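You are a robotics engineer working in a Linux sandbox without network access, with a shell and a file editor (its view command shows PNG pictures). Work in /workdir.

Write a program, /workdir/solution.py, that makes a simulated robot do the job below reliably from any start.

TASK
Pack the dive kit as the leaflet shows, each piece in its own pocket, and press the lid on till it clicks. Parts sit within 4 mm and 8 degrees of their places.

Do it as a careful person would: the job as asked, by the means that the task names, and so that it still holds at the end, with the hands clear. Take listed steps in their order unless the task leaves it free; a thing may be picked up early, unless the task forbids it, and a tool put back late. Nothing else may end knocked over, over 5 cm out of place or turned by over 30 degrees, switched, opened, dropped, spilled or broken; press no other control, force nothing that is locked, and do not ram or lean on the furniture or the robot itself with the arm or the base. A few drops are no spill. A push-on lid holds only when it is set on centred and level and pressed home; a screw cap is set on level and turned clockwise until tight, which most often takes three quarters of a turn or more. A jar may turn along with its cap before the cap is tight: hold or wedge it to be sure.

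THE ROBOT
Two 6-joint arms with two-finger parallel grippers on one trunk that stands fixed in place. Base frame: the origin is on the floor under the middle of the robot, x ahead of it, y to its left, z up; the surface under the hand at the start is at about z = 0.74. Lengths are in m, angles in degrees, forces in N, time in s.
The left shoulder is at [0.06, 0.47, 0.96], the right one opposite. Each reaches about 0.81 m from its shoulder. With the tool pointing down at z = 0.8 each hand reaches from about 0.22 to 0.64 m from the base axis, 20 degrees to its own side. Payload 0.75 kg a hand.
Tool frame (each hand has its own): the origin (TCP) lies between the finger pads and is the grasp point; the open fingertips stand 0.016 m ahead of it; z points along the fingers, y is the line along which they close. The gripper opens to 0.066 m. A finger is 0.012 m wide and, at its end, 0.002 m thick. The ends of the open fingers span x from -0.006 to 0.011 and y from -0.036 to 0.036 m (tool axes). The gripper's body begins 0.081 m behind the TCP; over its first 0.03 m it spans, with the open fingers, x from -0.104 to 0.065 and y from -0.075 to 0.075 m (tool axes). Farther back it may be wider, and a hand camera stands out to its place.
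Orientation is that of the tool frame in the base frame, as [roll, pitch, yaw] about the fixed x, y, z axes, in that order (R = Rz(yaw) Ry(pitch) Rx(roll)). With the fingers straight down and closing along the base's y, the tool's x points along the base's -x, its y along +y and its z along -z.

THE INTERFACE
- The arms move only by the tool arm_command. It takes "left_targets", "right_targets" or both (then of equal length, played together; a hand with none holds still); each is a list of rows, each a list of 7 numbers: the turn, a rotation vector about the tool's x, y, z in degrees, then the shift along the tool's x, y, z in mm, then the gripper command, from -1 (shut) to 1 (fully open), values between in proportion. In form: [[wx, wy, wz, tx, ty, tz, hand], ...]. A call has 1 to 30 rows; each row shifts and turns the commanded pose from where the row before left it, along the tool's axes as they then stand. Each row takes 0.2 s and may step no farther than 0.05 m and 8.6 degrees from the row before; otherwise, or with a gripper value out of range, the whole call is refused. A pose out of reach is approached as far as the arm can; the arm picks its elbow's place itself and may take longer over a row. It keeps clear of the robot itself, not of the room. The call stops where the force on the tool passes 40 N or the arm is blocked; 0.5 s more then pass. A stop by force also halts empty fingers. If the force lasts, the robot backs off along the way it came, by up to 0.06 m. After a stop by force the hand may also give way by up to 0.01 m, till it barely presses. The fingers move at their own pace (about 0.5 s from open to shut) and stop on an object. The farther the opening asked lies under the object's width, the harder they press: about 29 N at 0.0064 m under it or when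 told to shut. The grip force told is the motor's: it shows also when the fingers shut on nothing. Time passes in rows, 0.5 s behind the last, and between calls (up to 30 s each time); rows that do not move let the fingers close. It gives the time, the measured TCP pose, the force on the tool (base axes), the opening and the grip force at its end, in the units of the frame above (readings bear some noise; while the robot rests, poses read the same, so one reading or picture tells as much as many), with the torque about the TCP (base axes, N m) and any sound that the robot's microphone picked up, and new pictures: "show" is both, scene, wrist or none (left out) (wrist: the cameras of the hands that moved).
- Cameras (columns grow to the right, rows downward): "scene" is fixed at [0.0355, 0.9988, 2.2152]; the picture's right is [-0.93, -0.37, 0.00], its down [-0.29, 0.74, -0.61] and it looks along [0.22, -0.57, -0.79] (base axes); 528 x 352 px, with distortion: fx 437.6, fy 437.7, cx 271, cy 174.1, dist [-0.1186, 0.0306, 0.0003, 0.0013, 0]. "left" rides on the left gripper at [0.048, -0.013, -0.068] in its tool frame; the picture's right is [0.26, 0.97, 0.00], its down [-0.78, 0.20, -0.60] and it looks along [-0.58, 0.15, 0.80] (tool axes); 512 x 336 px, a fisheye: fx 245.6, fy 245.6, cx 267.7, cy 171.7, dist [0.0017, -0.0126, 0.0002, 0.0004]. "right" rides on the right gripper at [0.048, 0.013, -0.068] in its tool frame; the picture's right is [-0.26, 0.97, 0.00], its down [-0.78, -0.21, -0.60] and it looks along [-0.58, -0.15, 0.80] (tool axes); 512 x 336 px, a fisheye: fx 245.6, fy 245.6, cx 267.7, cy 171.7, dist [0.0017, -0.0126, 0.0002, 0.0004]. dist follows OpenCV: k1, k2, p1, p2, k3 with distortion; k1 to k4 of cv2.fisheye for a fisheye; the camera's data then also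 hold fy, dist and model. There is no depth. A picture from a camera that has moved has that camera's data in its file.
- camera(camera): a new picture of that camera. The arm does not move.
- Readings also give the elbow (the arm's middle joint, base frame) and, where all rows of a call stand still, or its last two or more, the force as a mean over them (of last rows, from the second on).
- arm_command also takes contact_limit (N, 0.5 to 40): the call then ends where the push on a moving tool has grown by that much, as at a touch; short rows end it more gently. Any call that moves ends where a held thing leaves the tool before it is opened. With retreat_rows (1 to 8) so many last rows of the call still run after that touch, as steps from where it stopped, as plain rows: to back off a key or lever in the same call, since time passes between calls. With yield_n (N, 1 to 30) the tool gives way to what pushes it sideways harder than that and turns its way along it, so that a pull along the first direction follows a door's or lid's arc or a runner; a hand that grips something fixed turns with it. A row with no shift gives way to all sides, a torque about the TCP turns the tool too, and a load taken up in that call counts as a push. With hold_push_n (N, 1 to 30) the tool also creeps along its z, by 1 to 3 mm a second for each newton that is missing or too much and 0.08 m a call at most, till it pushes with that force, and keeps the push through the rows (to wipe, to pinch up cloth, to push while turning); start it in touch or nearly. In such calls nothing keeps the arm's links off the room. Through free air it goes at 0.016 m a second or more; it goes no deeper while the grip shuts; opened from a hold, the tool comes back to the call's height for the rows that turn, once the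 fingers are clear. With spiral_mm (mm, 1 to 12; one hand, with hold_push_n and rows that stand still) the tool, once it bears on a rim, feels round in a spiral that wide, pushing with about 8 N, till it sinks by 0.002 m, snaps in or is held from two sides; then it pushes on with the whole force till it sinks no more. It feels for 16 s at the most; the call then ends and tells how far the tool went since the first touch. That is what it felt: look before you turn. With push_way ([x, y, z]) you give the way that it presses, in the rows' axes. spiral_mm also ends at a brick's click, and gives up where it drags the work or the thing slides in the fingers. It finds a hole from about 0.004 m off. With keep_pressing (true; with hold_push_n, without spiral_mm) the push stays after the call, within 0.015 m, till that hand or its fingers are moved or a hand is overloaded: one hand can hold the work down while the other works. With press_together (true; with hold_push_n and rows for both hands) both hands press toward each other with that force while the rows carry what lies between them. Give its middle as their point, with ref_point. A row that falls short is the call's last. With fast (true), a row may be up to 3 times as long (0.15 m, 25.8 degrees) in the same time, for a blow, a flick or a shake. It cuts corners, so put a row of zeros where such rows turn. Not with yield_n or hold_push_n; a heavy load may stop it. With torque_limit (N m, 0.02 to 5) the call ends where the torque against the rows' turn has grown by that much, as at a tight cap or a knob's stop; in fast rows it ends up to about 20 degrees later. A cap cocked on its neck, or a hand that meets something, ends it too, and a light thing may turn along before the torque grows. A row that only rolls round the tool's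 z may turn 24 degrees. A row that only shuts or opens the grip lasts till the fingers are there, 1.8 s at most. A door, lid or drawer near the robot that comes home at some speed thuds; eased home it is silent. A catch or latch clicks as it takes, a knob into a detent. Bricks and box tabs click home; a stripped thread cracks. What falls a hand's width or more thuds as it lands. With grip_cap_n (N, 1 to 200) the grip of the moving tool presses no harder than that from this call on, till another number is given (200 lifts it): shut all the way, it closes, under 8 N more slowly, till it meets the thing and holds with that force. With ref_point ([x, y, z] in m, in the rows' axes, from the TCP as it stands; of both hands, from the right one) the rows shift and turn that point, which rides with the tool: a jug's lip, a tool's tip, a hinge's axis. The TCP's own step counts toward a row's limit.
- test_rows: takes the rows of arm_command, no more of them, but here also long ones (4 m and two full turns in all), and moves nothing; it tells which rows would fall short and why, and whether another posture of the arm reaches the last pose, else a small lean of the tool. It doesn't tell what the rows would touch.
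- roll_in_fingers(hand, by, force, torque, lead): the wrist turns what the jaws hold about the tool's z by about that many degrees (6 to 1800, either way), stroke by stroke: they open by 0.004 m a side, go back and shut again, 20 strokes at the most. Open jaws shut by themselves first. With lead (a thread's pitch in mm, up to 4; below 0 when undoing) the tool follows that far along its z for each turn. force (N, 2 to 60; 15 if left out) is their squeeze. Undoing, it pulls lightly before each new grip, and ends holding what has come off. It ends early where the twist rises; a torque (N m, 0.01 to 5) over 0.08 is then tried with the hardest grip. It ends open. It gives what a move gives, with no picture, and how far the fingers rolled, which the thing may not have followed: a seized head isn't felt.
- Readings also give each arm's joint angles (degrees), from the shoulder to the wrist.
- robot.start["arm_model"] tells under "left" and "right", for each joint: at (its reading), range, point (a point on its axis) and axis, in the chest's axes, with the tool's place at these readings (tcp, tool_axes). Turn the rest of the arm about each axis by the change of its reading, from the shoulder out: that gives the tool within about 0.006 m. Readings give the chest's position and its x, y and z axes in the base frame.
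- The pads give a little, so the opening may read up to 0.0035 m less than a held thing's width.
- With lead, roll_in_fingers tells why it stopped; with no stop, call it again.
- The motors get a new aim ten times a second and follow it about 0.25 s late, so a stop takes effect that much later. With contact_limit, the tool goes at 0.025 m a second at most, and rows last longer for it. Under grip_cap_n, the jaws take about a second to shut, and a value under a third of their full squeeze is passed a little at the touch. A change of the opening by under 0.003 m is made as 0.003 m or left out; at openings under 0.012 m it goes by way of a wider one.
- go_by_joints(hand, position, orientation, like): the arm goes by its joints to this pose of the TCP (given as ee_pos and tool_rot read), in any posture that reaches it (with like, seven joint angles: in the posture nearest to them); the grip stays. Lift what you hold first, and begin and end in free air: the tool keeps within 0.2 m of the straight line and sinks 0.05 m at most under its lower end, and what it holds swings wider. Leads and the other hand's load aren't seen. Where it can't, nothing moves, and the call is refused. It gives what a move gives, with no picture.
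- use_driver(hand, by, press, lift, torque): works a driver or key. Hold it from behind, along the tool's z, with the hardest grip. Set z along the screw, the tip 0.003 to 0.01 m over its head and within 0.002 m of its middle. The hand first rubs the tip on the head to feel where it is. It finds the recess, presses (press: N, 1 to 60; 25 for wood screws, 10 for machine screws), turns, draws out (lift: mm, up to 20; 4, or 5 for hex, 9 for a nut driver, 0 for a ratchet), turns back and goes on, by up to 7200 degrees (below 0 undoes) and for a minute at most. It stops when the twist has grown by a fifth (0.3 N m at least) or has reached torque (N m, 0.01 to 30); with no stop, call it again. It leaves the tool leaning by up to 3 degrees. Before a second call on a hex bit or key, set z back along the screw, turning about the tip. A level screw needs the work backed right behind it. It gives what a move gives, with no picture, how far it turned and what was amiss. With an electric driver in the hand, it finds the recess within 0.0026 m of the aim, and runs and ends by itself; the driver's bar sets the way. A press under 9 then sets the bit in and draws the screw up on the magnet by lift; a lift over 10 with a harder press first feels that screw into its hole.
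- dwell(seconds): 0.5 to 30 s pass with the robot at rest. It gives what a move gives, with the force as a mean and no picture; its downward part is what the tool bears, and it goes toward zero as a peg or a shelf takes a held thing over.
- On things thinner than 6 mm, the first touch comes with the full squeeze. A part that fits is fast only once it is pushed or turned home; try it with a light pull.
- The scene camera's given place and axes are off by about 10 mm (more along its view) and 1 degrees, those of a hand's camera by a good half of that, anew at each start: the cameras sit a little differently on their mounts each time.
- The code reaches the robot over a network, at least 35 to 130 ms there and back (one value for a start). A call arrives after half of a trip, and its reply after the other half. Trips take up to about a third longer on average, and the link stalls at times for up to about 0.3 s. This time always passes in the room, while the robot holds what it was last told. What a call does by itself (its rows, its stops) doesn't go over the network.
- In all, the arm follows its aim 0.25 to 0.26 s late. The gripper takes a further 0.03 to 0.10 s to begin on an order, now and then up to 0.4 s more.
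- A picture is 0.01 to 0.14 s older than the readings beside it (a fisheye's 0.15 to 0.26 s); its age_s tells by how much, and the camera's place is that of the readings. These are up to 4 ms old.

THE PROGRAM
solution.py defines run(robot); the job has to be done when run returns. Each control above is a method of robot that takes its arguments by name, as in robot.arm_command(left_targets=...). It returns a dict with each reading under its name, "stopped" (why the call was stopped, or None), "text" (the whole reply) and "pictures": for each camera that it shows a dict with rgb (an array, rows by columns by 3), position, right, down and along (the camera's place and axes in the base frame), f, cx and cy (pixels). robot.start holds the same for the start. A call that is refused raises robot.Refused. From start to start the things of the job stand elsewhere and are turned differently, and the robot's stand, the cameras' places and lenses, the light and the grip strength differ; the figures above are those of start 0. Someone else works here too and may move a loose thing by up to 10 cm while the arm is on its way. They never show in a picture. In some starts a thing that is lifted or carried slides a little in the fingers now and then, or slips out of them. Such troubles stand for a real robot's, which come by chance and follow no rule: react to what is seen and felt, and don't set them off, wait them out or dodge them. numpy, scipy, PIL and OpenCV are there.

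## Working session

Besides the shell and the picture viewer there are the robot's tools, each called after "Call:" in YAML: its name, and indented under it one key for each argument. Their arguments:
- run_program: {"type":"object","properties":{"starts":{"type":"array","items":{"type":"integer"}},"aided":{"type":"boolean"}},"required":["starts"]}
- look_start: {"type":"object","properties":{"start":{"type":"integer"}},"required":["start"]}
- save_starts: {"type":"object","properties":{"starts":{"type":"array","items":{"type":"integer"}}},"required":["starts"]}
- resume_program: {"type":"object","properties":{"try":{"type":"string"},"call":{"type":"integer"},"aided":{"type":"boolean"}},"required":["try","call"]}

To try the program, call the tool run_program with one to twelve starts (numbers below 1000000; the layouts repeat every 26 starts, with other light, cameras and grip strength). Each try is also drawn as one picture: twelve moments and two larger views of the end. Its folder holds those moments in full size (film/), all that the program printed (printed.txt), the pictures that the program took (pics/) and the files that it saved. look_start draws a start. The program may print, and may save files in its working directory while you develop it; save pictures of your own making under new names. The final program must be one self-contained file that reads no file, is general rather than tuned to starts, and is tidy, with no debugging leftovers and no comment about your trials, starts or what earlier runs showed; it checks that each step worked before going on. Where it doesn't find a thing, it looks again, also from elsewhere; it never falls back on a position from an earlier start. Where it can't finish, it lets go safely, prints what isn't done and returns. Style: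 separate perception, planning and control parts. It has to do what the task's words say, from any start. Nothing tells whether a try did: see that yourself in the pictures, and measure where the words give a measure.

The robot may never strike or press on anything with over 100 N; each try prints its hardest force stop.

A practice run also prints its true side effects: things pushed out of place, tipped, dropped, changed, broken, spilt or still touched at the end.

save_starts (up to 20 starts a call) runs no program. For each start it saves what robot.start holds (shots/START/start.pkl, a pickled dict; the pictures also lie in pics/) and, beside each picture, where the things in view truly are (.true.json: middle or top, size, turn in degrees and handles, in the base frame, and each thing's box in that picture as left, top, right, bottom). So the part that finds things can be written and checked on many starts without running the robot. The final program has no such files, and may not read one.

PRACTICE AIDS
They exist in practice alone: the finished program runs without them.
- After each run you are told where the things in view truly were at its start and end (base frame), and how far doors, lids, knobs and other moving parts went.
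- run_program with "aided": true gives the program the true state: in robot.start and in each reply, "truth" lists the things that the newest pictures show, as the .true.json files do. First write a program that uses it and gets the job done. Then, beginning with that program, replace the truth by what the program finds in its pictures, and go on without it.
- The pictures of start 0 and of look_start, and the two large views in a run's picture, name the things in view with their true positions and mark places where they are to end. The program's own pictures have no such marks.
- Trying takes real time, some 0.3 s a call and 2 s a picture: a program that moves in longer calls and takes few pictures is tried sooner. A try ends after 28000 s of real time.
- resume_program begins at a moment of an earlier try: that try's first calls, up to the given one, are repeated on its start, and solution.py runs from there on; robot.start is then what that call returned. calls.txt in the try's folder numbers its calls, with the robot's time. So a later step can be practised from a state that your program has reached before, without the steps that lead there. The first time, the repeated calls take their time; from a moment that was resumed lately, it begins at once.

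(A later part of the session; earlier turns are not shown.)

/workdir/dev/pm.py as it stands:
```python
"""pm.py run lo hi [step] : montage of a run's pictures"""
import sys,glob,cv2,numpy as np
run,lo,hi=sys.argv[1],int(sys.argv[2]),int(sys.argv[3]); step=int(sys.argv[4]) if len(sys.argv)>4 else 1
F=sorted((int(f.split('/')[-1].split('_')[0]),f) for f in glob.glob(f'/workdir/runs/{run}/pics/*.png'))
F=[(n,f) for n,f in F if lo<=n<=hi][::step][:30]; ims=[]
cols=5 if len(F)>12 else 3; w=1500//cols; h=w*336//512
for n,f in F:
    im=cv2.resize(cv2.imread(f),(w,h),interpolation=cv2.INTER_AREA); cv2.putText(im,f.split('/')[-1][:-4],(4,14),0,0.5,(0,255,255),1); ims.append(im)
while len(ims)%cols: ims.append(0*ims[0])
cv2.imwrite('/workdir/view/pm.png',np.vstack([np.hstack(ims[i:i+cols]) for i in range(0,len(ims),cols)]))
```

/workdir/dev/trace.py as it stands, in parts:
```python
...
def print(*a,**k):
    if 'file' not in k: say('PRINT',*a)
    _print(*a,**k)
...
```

Call:
resume_program:
  try: "033_start119"
  call: 946
  aided: true

```text
start 119: the program ran to its end; ended at 1940 s after 3 calls; force stops 0; side effects: none; picture: runs/034_start119/film.png
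truly, at the start (base frame, m): silver housing middle [0.66, -0.176, 0.768], turned -22.0 degrees; kit camera middle [0.632, -0.523, 0.755], turned -57.0 degrees; twin charger middle [0.645, -0.394, 0.762], turned -170.0 degrees; yellow float middle [0.433, -0.183, 0.762], turned 177.0 degrees; green dive light middle [0.747, -0.423, 0.755], turned -24.0 degrees; blue buckle middle [0.378, -0.072, 0.761], turned 59.0 degrees; blue buckle middle [0.407, -0.38, 0.761], turned 22.0 degrees; red filter middle [0.55, -0.21, 0.774], turned 0.0 degrees; purple filter middle [0.55, -0.24, 0.774], turned 0.0 degrees; orange filter middle [0.55, -0.18, 0.774], turned 0.0 degrees; white battery middle [0.55, -0.495, 0.757], turned -106.0 degrees; white battery middle [0.55, -0.315, 0.769], turned 0.0 degrees; white battery middle [0.55, -0.345, 0.769], turned 0.0 degrees; black knob screw middle [0.398, -0.134, 0.761], turned -35.0 degrees; black knob screw middle [0.704, -0.314, 0.761], turned -42.0 degrees; clear case lid middle [0.526, 0.35, 0.779], turned 89.0 degrees
truly, at the end (base frame, m): silver housing middle [0.611, 0.118, 0.786], turned -90.0 degrees; kit camera middle [0.61, 0.034, 0.789], turned -90.0 degrees; twin charger middle [0.61, -0.034, 0.788], turned -90.0 degrees; yellow float middle [0.494, 0.099, 0.787], turned -90.0 degrees; green dive light middle [0.546, -0.058, 0.787], turned -22.0 degrees; blue buckle middle [0.493, 0.001, 0.79], turned 90.0 degrees; blue buckle middle [0.494, -0.059, 0.79], turned -90.0 degrees; red filter middle [0.547, 0.145, 0.782], turned 0.0 degrees; purple filter middle [0.547, 0.117, 0.782], turned -180.0 degrees; orange filter middle [0.547, 0.088, 0.782], turned 180.0 degrees; white battery middle [0.546, -0.005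, 0.786], turned 0.0 degrees; white battery middle [0.546, 0.053, 0.786], turned 180.0 degrees; white battery middle [0.547, 0.024, 0.786], turned -180.0 degrees; black knob screw middle [0.627, -0.089, 0.783], turned 146.0 degrees; black knob screw middle [0.589, -0.089, 0.783], turned 150.0 degrees; clear case lid middle [0.56, 0.03, 0.812], turned 90.0 degrees
tilts [('housing', 0), ('camera', 0), ('charger', 0), ('float', 0), ('light', 0), ('buckle', 0), ('buckle', 0), ('filter', 0), ('filter', 0), ('filter', 0), ('battery', 0), ('battery', 0), ('battery', 0), ('screw', 5), ('screw', 0), ('lid', 0)]
```

```bash
cd /workdir; cat solution.py; cat src/*.py | cmp - /tmp/solution_033.py && echo "src == tested build"; cmp /tmp/solution_033.py runs/033_start119/solution.py && echo "backup == what ran"
```

```text
def run(robot):
    T={}
    for c in ('scene','left','right'):
        for t in robot.camera(camera=c).get('truth',[]): T[(t['name'],tuple(t['centre']))]=t
    print('tilts',[(t['name'].split()[-1],t['tilt']) for t in T.values() if 'tilt' in t])
src == tested build
backup == what ran
```

Call:
resume_program:
  try: "033_start168"
  call: 742
  aided: true

```text
start 168: the program ran to its end; ended at 1503 s after 3 calls; force stops 1, the hardest at 40 N; side effects: none; picture: runs/035_start168/film.png
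truly, at the start (base frame, m): silver housing middle [0.652, -0.239, 0.768], turned 104.0 degrees; kit camera middle [0.749, -0.33, 0.755], turned 145.0 degrees; twin charger middle [0.591, -0.442, 0.762], turned 76.0 degrees; yellow float middle [0.351, 0.002, 0.762], turned -128.0 degrees; green dive light middle [0.405, -0.295, 0.763], turned 45.0 degrees; blue buckle middle [0.367, -0.391, 0.761], turned -103.0 degrees; blue buckle middle [0.341, -0.263, 0.761], turned 168.0 degrees; red filter middle [0.5, -0.26, 0.774], turned 0.0 degrees; purple filter middle [0.5, -0.29, 0.774], turned 0.0 degrees; orange filter middle [0.5, -0.23, 0.774], turned 0.0 degrees; white battery middle [0.398, -0.525, 0.757], turned 165.0 degrees; white battery middle [0.5, -0.365, 0.769], turned 0.0 degrees; white battery middle [0.5, -0.395, 0.769], turned 0.0 degrees; black knob screw middle [0.664, -0.5, 0.76], turned -72.0 degrees; black knob screw middle [0.379, -0.564, 0.762], turned 69.0 degrees; clear case lid middle [0.475, 0.251, 0.779], turned -177.0 degrees
truly, at the end (base frame, m): silver housing middle [0.56, 0.067, 0.786], turned -90.0 degrees; kit camera middle [0.56, -0.017, 0.789], turned -90.0 degrees; twin charger middle [0.56, -0.085, 0.788], turned 90.0 degrees; yellow float middle [0.444, 0.047, 0.787], turned -90.0 degrees; green dive light middle [0.498, -0.108, 0.787], turned 170.0 degrees; blue buckle middle [0.446, -0.111, 0.79], turned 90.0 degrees; blue buckle middle [0.445, -0.051, 0.79], turned 90.0 degrees; red filter middle [0.497, 0.094, 0.782], turned -180.0 degrees; purple filter middle [0.496, 0.065, 0.782], turned 0.0 degrees; orange filter middle [0.496, 0.037, 0.782], turned 0.0 degrees; white battery middle [0.496, -0.056, 0.786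], turned 0.0 degrees; white battery middle [0.498, 0.001, 0.786], turned -180.0 degrees; white battery middle [0.498, -0.027, 0.786], turned 180.0 degrees; black knob screw middle [0.579, -0.139, 0.783], turned 169.0 degrees; black knob screw middle [0.541, -0.139, 0.783], turned -170.0 degrees; clear case lid middle [0.511, -0.021, 0.812], turned -90.0 degrees
tilts [('housing', 0), ('camera', 0), ('charger', 0), ('float', 0), ('light', 0), ('buckle', 0), ('buckle', 0), ('filter', 0), ('filter', 0), ('filter', 0), ('battery', 0), ('battery', 0), ('battery', 0), ('screw', 11), ('lid', 0), ('holder', 0), ('screw', 11)]
```

Call:
resume_program:
  try: "033_start121"
  call: 568
  aided: true

```text
start 121: the program ran to its end; ended at 1178 s after 3 calls; force stops 0; side effects: none; picture: runs/036_start121/film.png
truly, at the start (base frame, m): silver housing middle [0.58, -0.224, 0.768], turned -166.0 degrees; kit camera middle [0.588, -0.369, 0.763], turned 37.0 degrees; twin charger middle [0.576, -0.471, 0.762], turned -21.0 degrees; yellow float middle [0.362, -0.277, 0.762], turned 71.0 degrees; green dive light middle [0.475, -0.591, 0.755], turned -36.0 degrees; blue buckle middle [0.588, -0.552, 0.753], turned -132.0 degrees; blue buckle middle [0.32, -0.398, 0.761], turned -129.0 degrees; red filter middle [0.45, -0.26, 0.774], turned 0.0 degrees; purple filter middle [0.45, -0.29, 0.774], turned 0.0 degrees; orange filter middle [0.45, -0.23, 0.774], turned 0.0 degrees; white battery middle [0.275, -0.518, 0.757], turned -18.0 degrees; white battery middle [0.45, -0.365, 0.769], turned 0.0 degrees; white battery middle [0.482, -0.45, 0.753], turned 1.0 degrees; black knob screw middle [0.49, -0.51, 0.761], turned 105.0 degrees;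 black knob screw middle [0.276, -0.308, 0.761], turned 17.0 degrees; clear case lid middle [0.415, 0.296, 0.779], turned -7.0 degrees
truly, at the end (base frame, m): silver housing middle [0.51, 0.067, 0.786], turned -90.0 degrees; kit camera middle [0.511, -0.016, 0.789], turned -90.0 degrees; twin charger middle [0.511, -0.083, 0.788], turned 90.0 degrees; yellow float middle [0.395, 0.048, 0.787], turned 90.0 degrees; green dive light middle [0.447, -0.107, 0.787], turned 103.0 degrees; blue buckle middle [0.394, -0.11, 0.79], turned 90.0 degrees; blue buckle middle [0.395, -0.05, 0.79], turned 90.0 degrees; red filter middle [0.447, 0.095, 0.782], turned -180.0 degrees; purple filter middle [0.446, 0.067, 0.782], turned -180.0 degrees; orange filter middle [0.447, 0.038, 0.782], turned 0.0 degrees; white battery middle [0.446, -0.055, 0.786], turned -180.0 degrees; white battery middle [0.445, 0.001, 0.786], turned 180.0 degrees; white battery middle [0.447, -0.025, 0.786], turned 180.0 degrees; black knob screw middle [0.49, -0.139, 0.784], turned -174.0 degrees; black knob screw middle [0.528, -0.139, 0.784], turned -165.0 degrees; clear case lid middle [0.46, -0.02, 0.812], turned 90.0 degrees
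tilts [('housing', 0), ('camera', 0), ('charger', 0), ('float', 0), ('light', 0), ('buckle', 0), ('buckle', 0), ('filter', 0), ('filter', 0), ('filter', 0), ('battery', 0), ('battery', 0), ('battery', 0), ('screw', 3), ('screw', 3), ('lid', 0)]
```

Call:
resume_program:
  try: "033_start122"
  call: 664
  aided: true

```text
start 122: the program ran to its end; ended at 1435 s after 3 calls; force stops 0; side effects: none; picture: runs/037_start122/film.png
truly, at the start (base frame, m): silver housing middle [0.638, -0.198, 0.768], turned 168.0 degrees; kit camera middle [0.517, -0.43, 0.763], turned 161.0 degrees; twin charger middle [0.769, -0.296, 0.754], turned -153.0 degrees; yellow float middle [0.357, -0.247, 0.762], turned -134.0 degrees; green dive light middle [0.645, -0.428, 0.763], turned 157.0 degrees; blue buckle middle [0.355, -0.097, 0.761], turned -157.0 degrees; blue buckle middle [0.347, -0.422, 0.761], turned -3.0 degrees; red filter middle [0.5, -0.21, 0.774], turned 0.0 degrees; purple filter middle [0.5, -0.24, 0.774], turned 0.0 degrees; orange filter middle [0.5, -0.18, 0.774], turned 0.0 degrees; white battery middle [0.312, -0.029, 0.757], turned -90.0 degrees; white battery middle [0.5, -0.315, 0.769], turned 0.0 degrees; white battery middle [0.5, -0.345, 0.769], turned 0.0 degrees; black knob screw middle [0.431, -0.332, 0.761], turned 3.0 degrees; black knob screw middle [0.426, -0.478, 0.762], turned -117.0 degrees; clear case lid middle [0.459, 0.354, 0.779], turned -103.0 degrees
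truly, at the end (base frame, m): silver housing middle [0.559, 0.119, 0.786], turned -90.0 degrees; kit camera middle [0.56, 0.033, 0.789], turned -89.0 degrees; twin charger middle [0.559, -0.035, 0.788], turned -90.0 degrees; yellow float middle [0.444, 0.098, 0.787], turned 90.0 degrees; green dive light middle [0.495, -0.059, 0.787], turned 135.0 degrees; blue buckle middle [0.445, 0.0, 0.79], turned 91.0 degrees; blue buckle middle [0.444, -0.06, 0.79], turned -90.0 degrees; red filter middle [0.497, 0.145, 0.782], turned 0.0 degrees; purple filter middle [0.497, 0.116, 0.782], turned 0.0 degrees; orange filter middle [0.496, 0.089, 0.782], turned 0.0 degrees; white battery middle [0.497, 0.051, 0.786], turned 0.0 degrees; white battery middle [0.496, 0.023, 0.786], turned 180.0 degrees; white battery middle [0.496, -0.004, 0.786], turned -180.0 degrees; black knob screw middle [0.578, -0.088, 0.783], turned 180.0 degrees; black knob screw middle [0.539, -0.088, 0.784], turned -92.0 degrees; clear case lid middle [0.51, 0.03, 0.812], turned 90.0 degrees
tilts [('housing', 0), ('camera', 0), ('charger', 0), ('float', 0), ('light', 0), ('buckle', 0), ('buckle', 0), ('filter', 0), ('filter', 0), ('filter', 0), ('battery', 0), ('battery', 0), ('battery', 0), ('screw', 0), ('screw', 2), ('lid', 0)]
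```

Call:
resume_program:
  try: "033_start118"
  call: 673
  aided: true

```text
start 118: the program ran to its end; ended at 1368 s after 3 calls; force stops 0; side effects: none; picture: runs/038_start118/film.png
truly, at the start (base frame, m): silver housing middle [0.711, -0.376, 0.76], turned 180.0 degrees; kit camera middle [0.602, -0.35, 0.763], turned -31.0 degrees; twin charger middle [0.353, -0.409, 0.762], turned -132.0 degrees; yellow float middle [0.359, -0.252, 0.762], turned 166.0 degrees; green dive light middle [0.643, -0.154, 0.763], turned -88.0 degrees; blue buckle middle [0.315, -0.172, 0.757], turned 90.0 degrees; blue buckle middle [0.542, -0.512, 0.753], turned 165.0 degrees; red filter middle [0.5, -0.21, 0.774], turned 0.0 degrees; purple filter middle [0.5, -0.24, 0.774], turned 0.0 degrees; orange filter middle [0.5, -0.18, 0.774], turned 0.0 degrees; white battery middle [0.631, -0.253, 0.765], turned 117.0 degrees; white battery middle [0.5, -0.315, 0.769], turned 0.0 degrees; white battery middle [0.5, -0.345, 0.769], turned 0.0 degrees; black knob screw middle [0.361, -0.065, 0.761], turned -178.0 degrees; black knob screw middle [0.588, -0.448, 0.77], turned -95.0 degrees; clear case lid middle [0.468, 0.341, 0.779], turned 1.0 degrees
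truly, at the end (base frame, m): silver housing middle [0.56, 0.119, 0.786], turned -91.0 degrees; kit camera middle [0.559, 0.034, 0.789], turned -90.0 degrees; twin charger middle [0.56, -0.035, 0.788], turned 90.0 degrees; yellow float middle [0.445, 0.098, 0.787], turned 90.0 degrees; green dive light middle [0.496, -0.058, 0.787], turned -142.0 degrees; blue buckle middle [0.444, 0.0, 0.79], turned -91.0 degrees; blue buckle middle [0.443, -0.06, 0.79], turned 90.0 degrees; red filter middle [0.496, 0.145, 0.782], turned -180.0 degrees; purple filter middle [0.497, 0.116, 0.782], turned -180.0 degrees; orange filter middle [0.496, 0.089, 0.782], turned 1.0 degrees; white battery middle [0.496, 0.052, 0.786], turned -180.0 degrees; white battery middle [0.495, 0.023, 0.786], turned 180.0 degrees; white battery middle [0.496, -0.004, 0.786], turned 180.0 degrees; black knob screw middle [0.577, -0.089, 0.784], turned -177.0 degrees; black knob screw middle [0.541, -0.088, 0.784], turned 101.0 degrees; clear case lid middle [0.51, 0.03, 0.812], turned 90.0 degrees
tilts [('housing', 0), ('camera', 0), ('charger', 0), ('float', 0), ('light', 0), ('buckle', 0), ('buckle', 0), ('filter', 0), ('filter', 0), ('filter', 0), ('battery', 0), ('battery', 0), ('battery', 0), ('screw', 1), ('screw', 5), ('lid', 0)]
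```

```bash
cd /workdir; cp solution.py /tmp/tilts.py; cp /tmp/solution_033.py solution.py; cmp solution.py runs/033_start168/solution.py && echo restored; tail -45 runs/033_start168/calls.txt | awk '{printf "%s %s %s | ", $1,$2,substr($4,1,3)}'; echo; ls runs/033_start168/pics/*.png | sed 's#.*/##' | sort -n | tail -24 | tr '\n' ' '; python dev/pm.py 033_start168 $(ls runs/033_start168/pics/*.png | sed 's#.*/##; s#_.*##' | sort -n | tail -18 | head -1) 9999
```

```text
restored
698 1438.1 arm | 699 1439.0 arm | 700 1439.8 arm | 701 1441.3 arm | 702 1443.3 arm | 703 1445.0 arm | 704 1448.3 arm | 705 1455.2 arm | 706 1456.0 arm | 707 1456.8 go_ | 708 1457.7 arm | 709 1458.7 arm | 710 1459.6 arm | 711 1460.6 arm | 712 1461.5 arm | 713 1462.5 arm | 714 1464.0 arm | 715 1466.0 arm | 716 1470.8 arm | 717 1471.6 go_ | 718 1472.6 arm | 719 1473.5 arm | 720 1474.5 arm | 721 1475.4 arm | 722 1476.4 arm | 723 1477.3 arm | 724 1478.3 arm | 725 1479.2 arm | 726 1480.2 arm | 727 1481.1 arm | 728 1482.1 arm | 729 1482.8 arm | 730 1484.2 arm | 731 1485.7 arm | 732 1486.7 arm | 733 1487.6 arm | 734 1488.6 arm | 735 1489.5 arm | 736 1490.9 arm | 737 1492.2 arm | 738 1493.6 arm | 739 1494.9 arm | 740 1496.3 arm | 741 1498.8 arm | 742 1503.2 arm | 
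683_right.png 684_right.png 686_right.png 687_right.png 688_right.png 690_right.png 691_right.png 693_right.png 694_right.png 696_left.png 697_left.png 699_left.png 707_left.png 711_left.png 743_left.png 745_left.png 748_left.png 751_left.png 760_left.png 761_left.png 762_left.png 764_left.png 773_left.png 775_left.png 
```

View /workdir/view/pm.png

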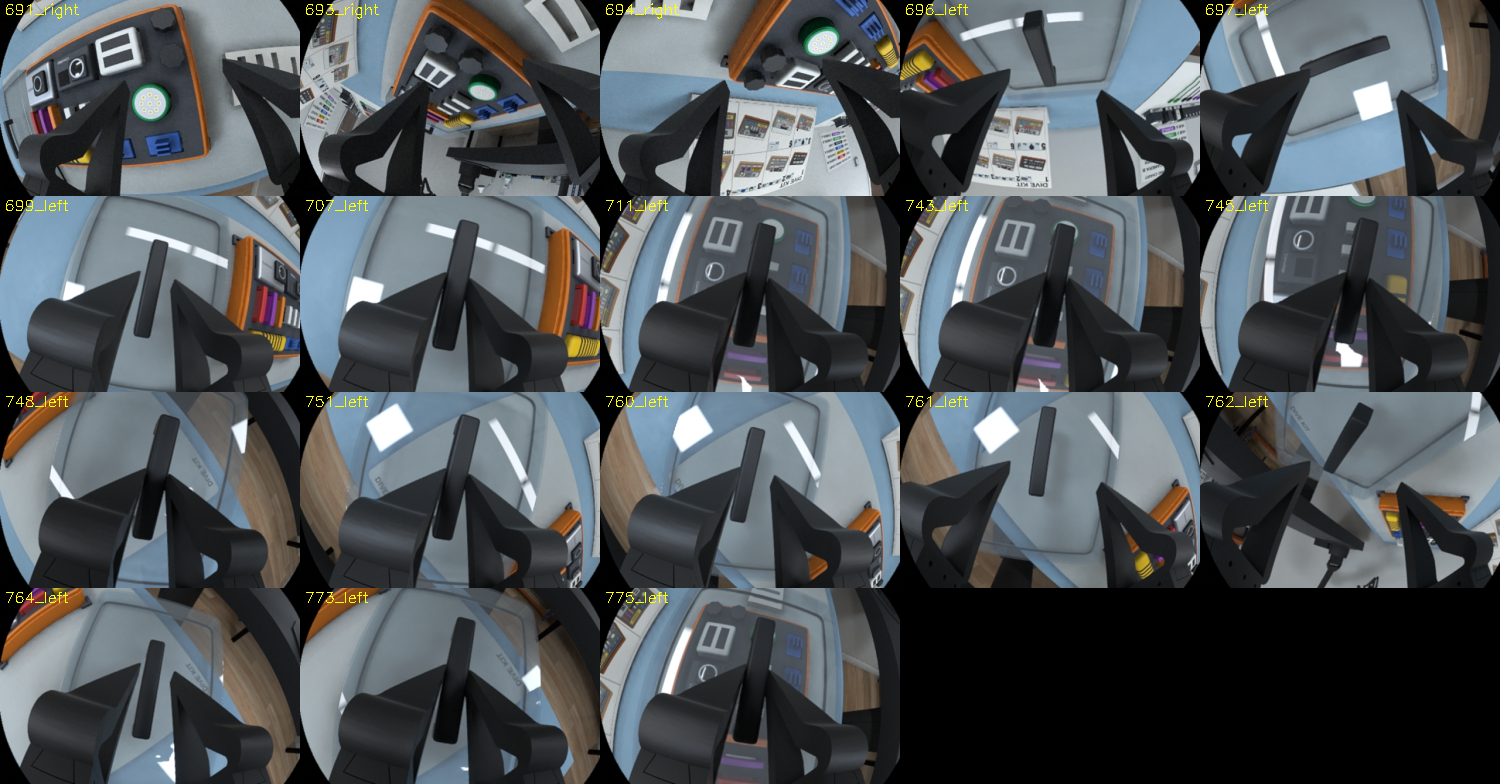

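```bash
cd /workdir; for d in runs/033_start*; do python - $d <<'EOF'
import sys,glob
F=sorted((int(f.split('/')[-1].split('_')[0]),f.split('_')[-1][:-4]) for f in glob.glob(sys.argv[1]+'/pics/*.png'))
k=max(i for i,h in F if h=='right'); print(sys.argv[1][-8:],'left-hand pictures after the last right-hand one:',[i-k for i,h in F if i>k])
EOF
done; cmp solution.py runs/033_start128/solution.py && python -m py_compile solution.py && echo "solution.py is the tested program"; grep -c "open(\|pickle\|truth" solution.py
```

```text
start117 left-hand pictures after the last right-hand one: [2, 3, 5, 12, 14]
start118 left-hand pictures after the last right-hand one: [3, 4, 5, 13, 15]
start119 left-hand pictures after the last right-hand one: [2, 4, 5, 12, 14]
start120 left-hand pictures after the last right-hand one: [2, 4, 6, 13, 16]
start121 left-hand pictures after the last right-hand one: [3, 4, 5, 12, 14]
start122 left-hand pictures after the last right-hand one: [2, 3, 4, 12, 15]
start123 left-hand pictures after the last right-hand one: [2, 3, 6, 14, 17]
start124 left-hand pictures after the last right-hand one: [2, 3, 5, 12, 15]
start125 left-hand pictures after the last right-hand one: [2, 3, 4, 14, 16]
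start126 left-hand pictures after the last right-hand one: [2, 3, 4, 11, 13]
start128 left-hand pictures after the last right-hand one: [2, 3, 4, 11, 13]
start168 left-hand pictures after the last right-hand one: [2, 3, 5, 13, 17, 49, 51, 54, 57, 66, 67, 68, 70, 79, 81]
solution.py is the tested program
0
```

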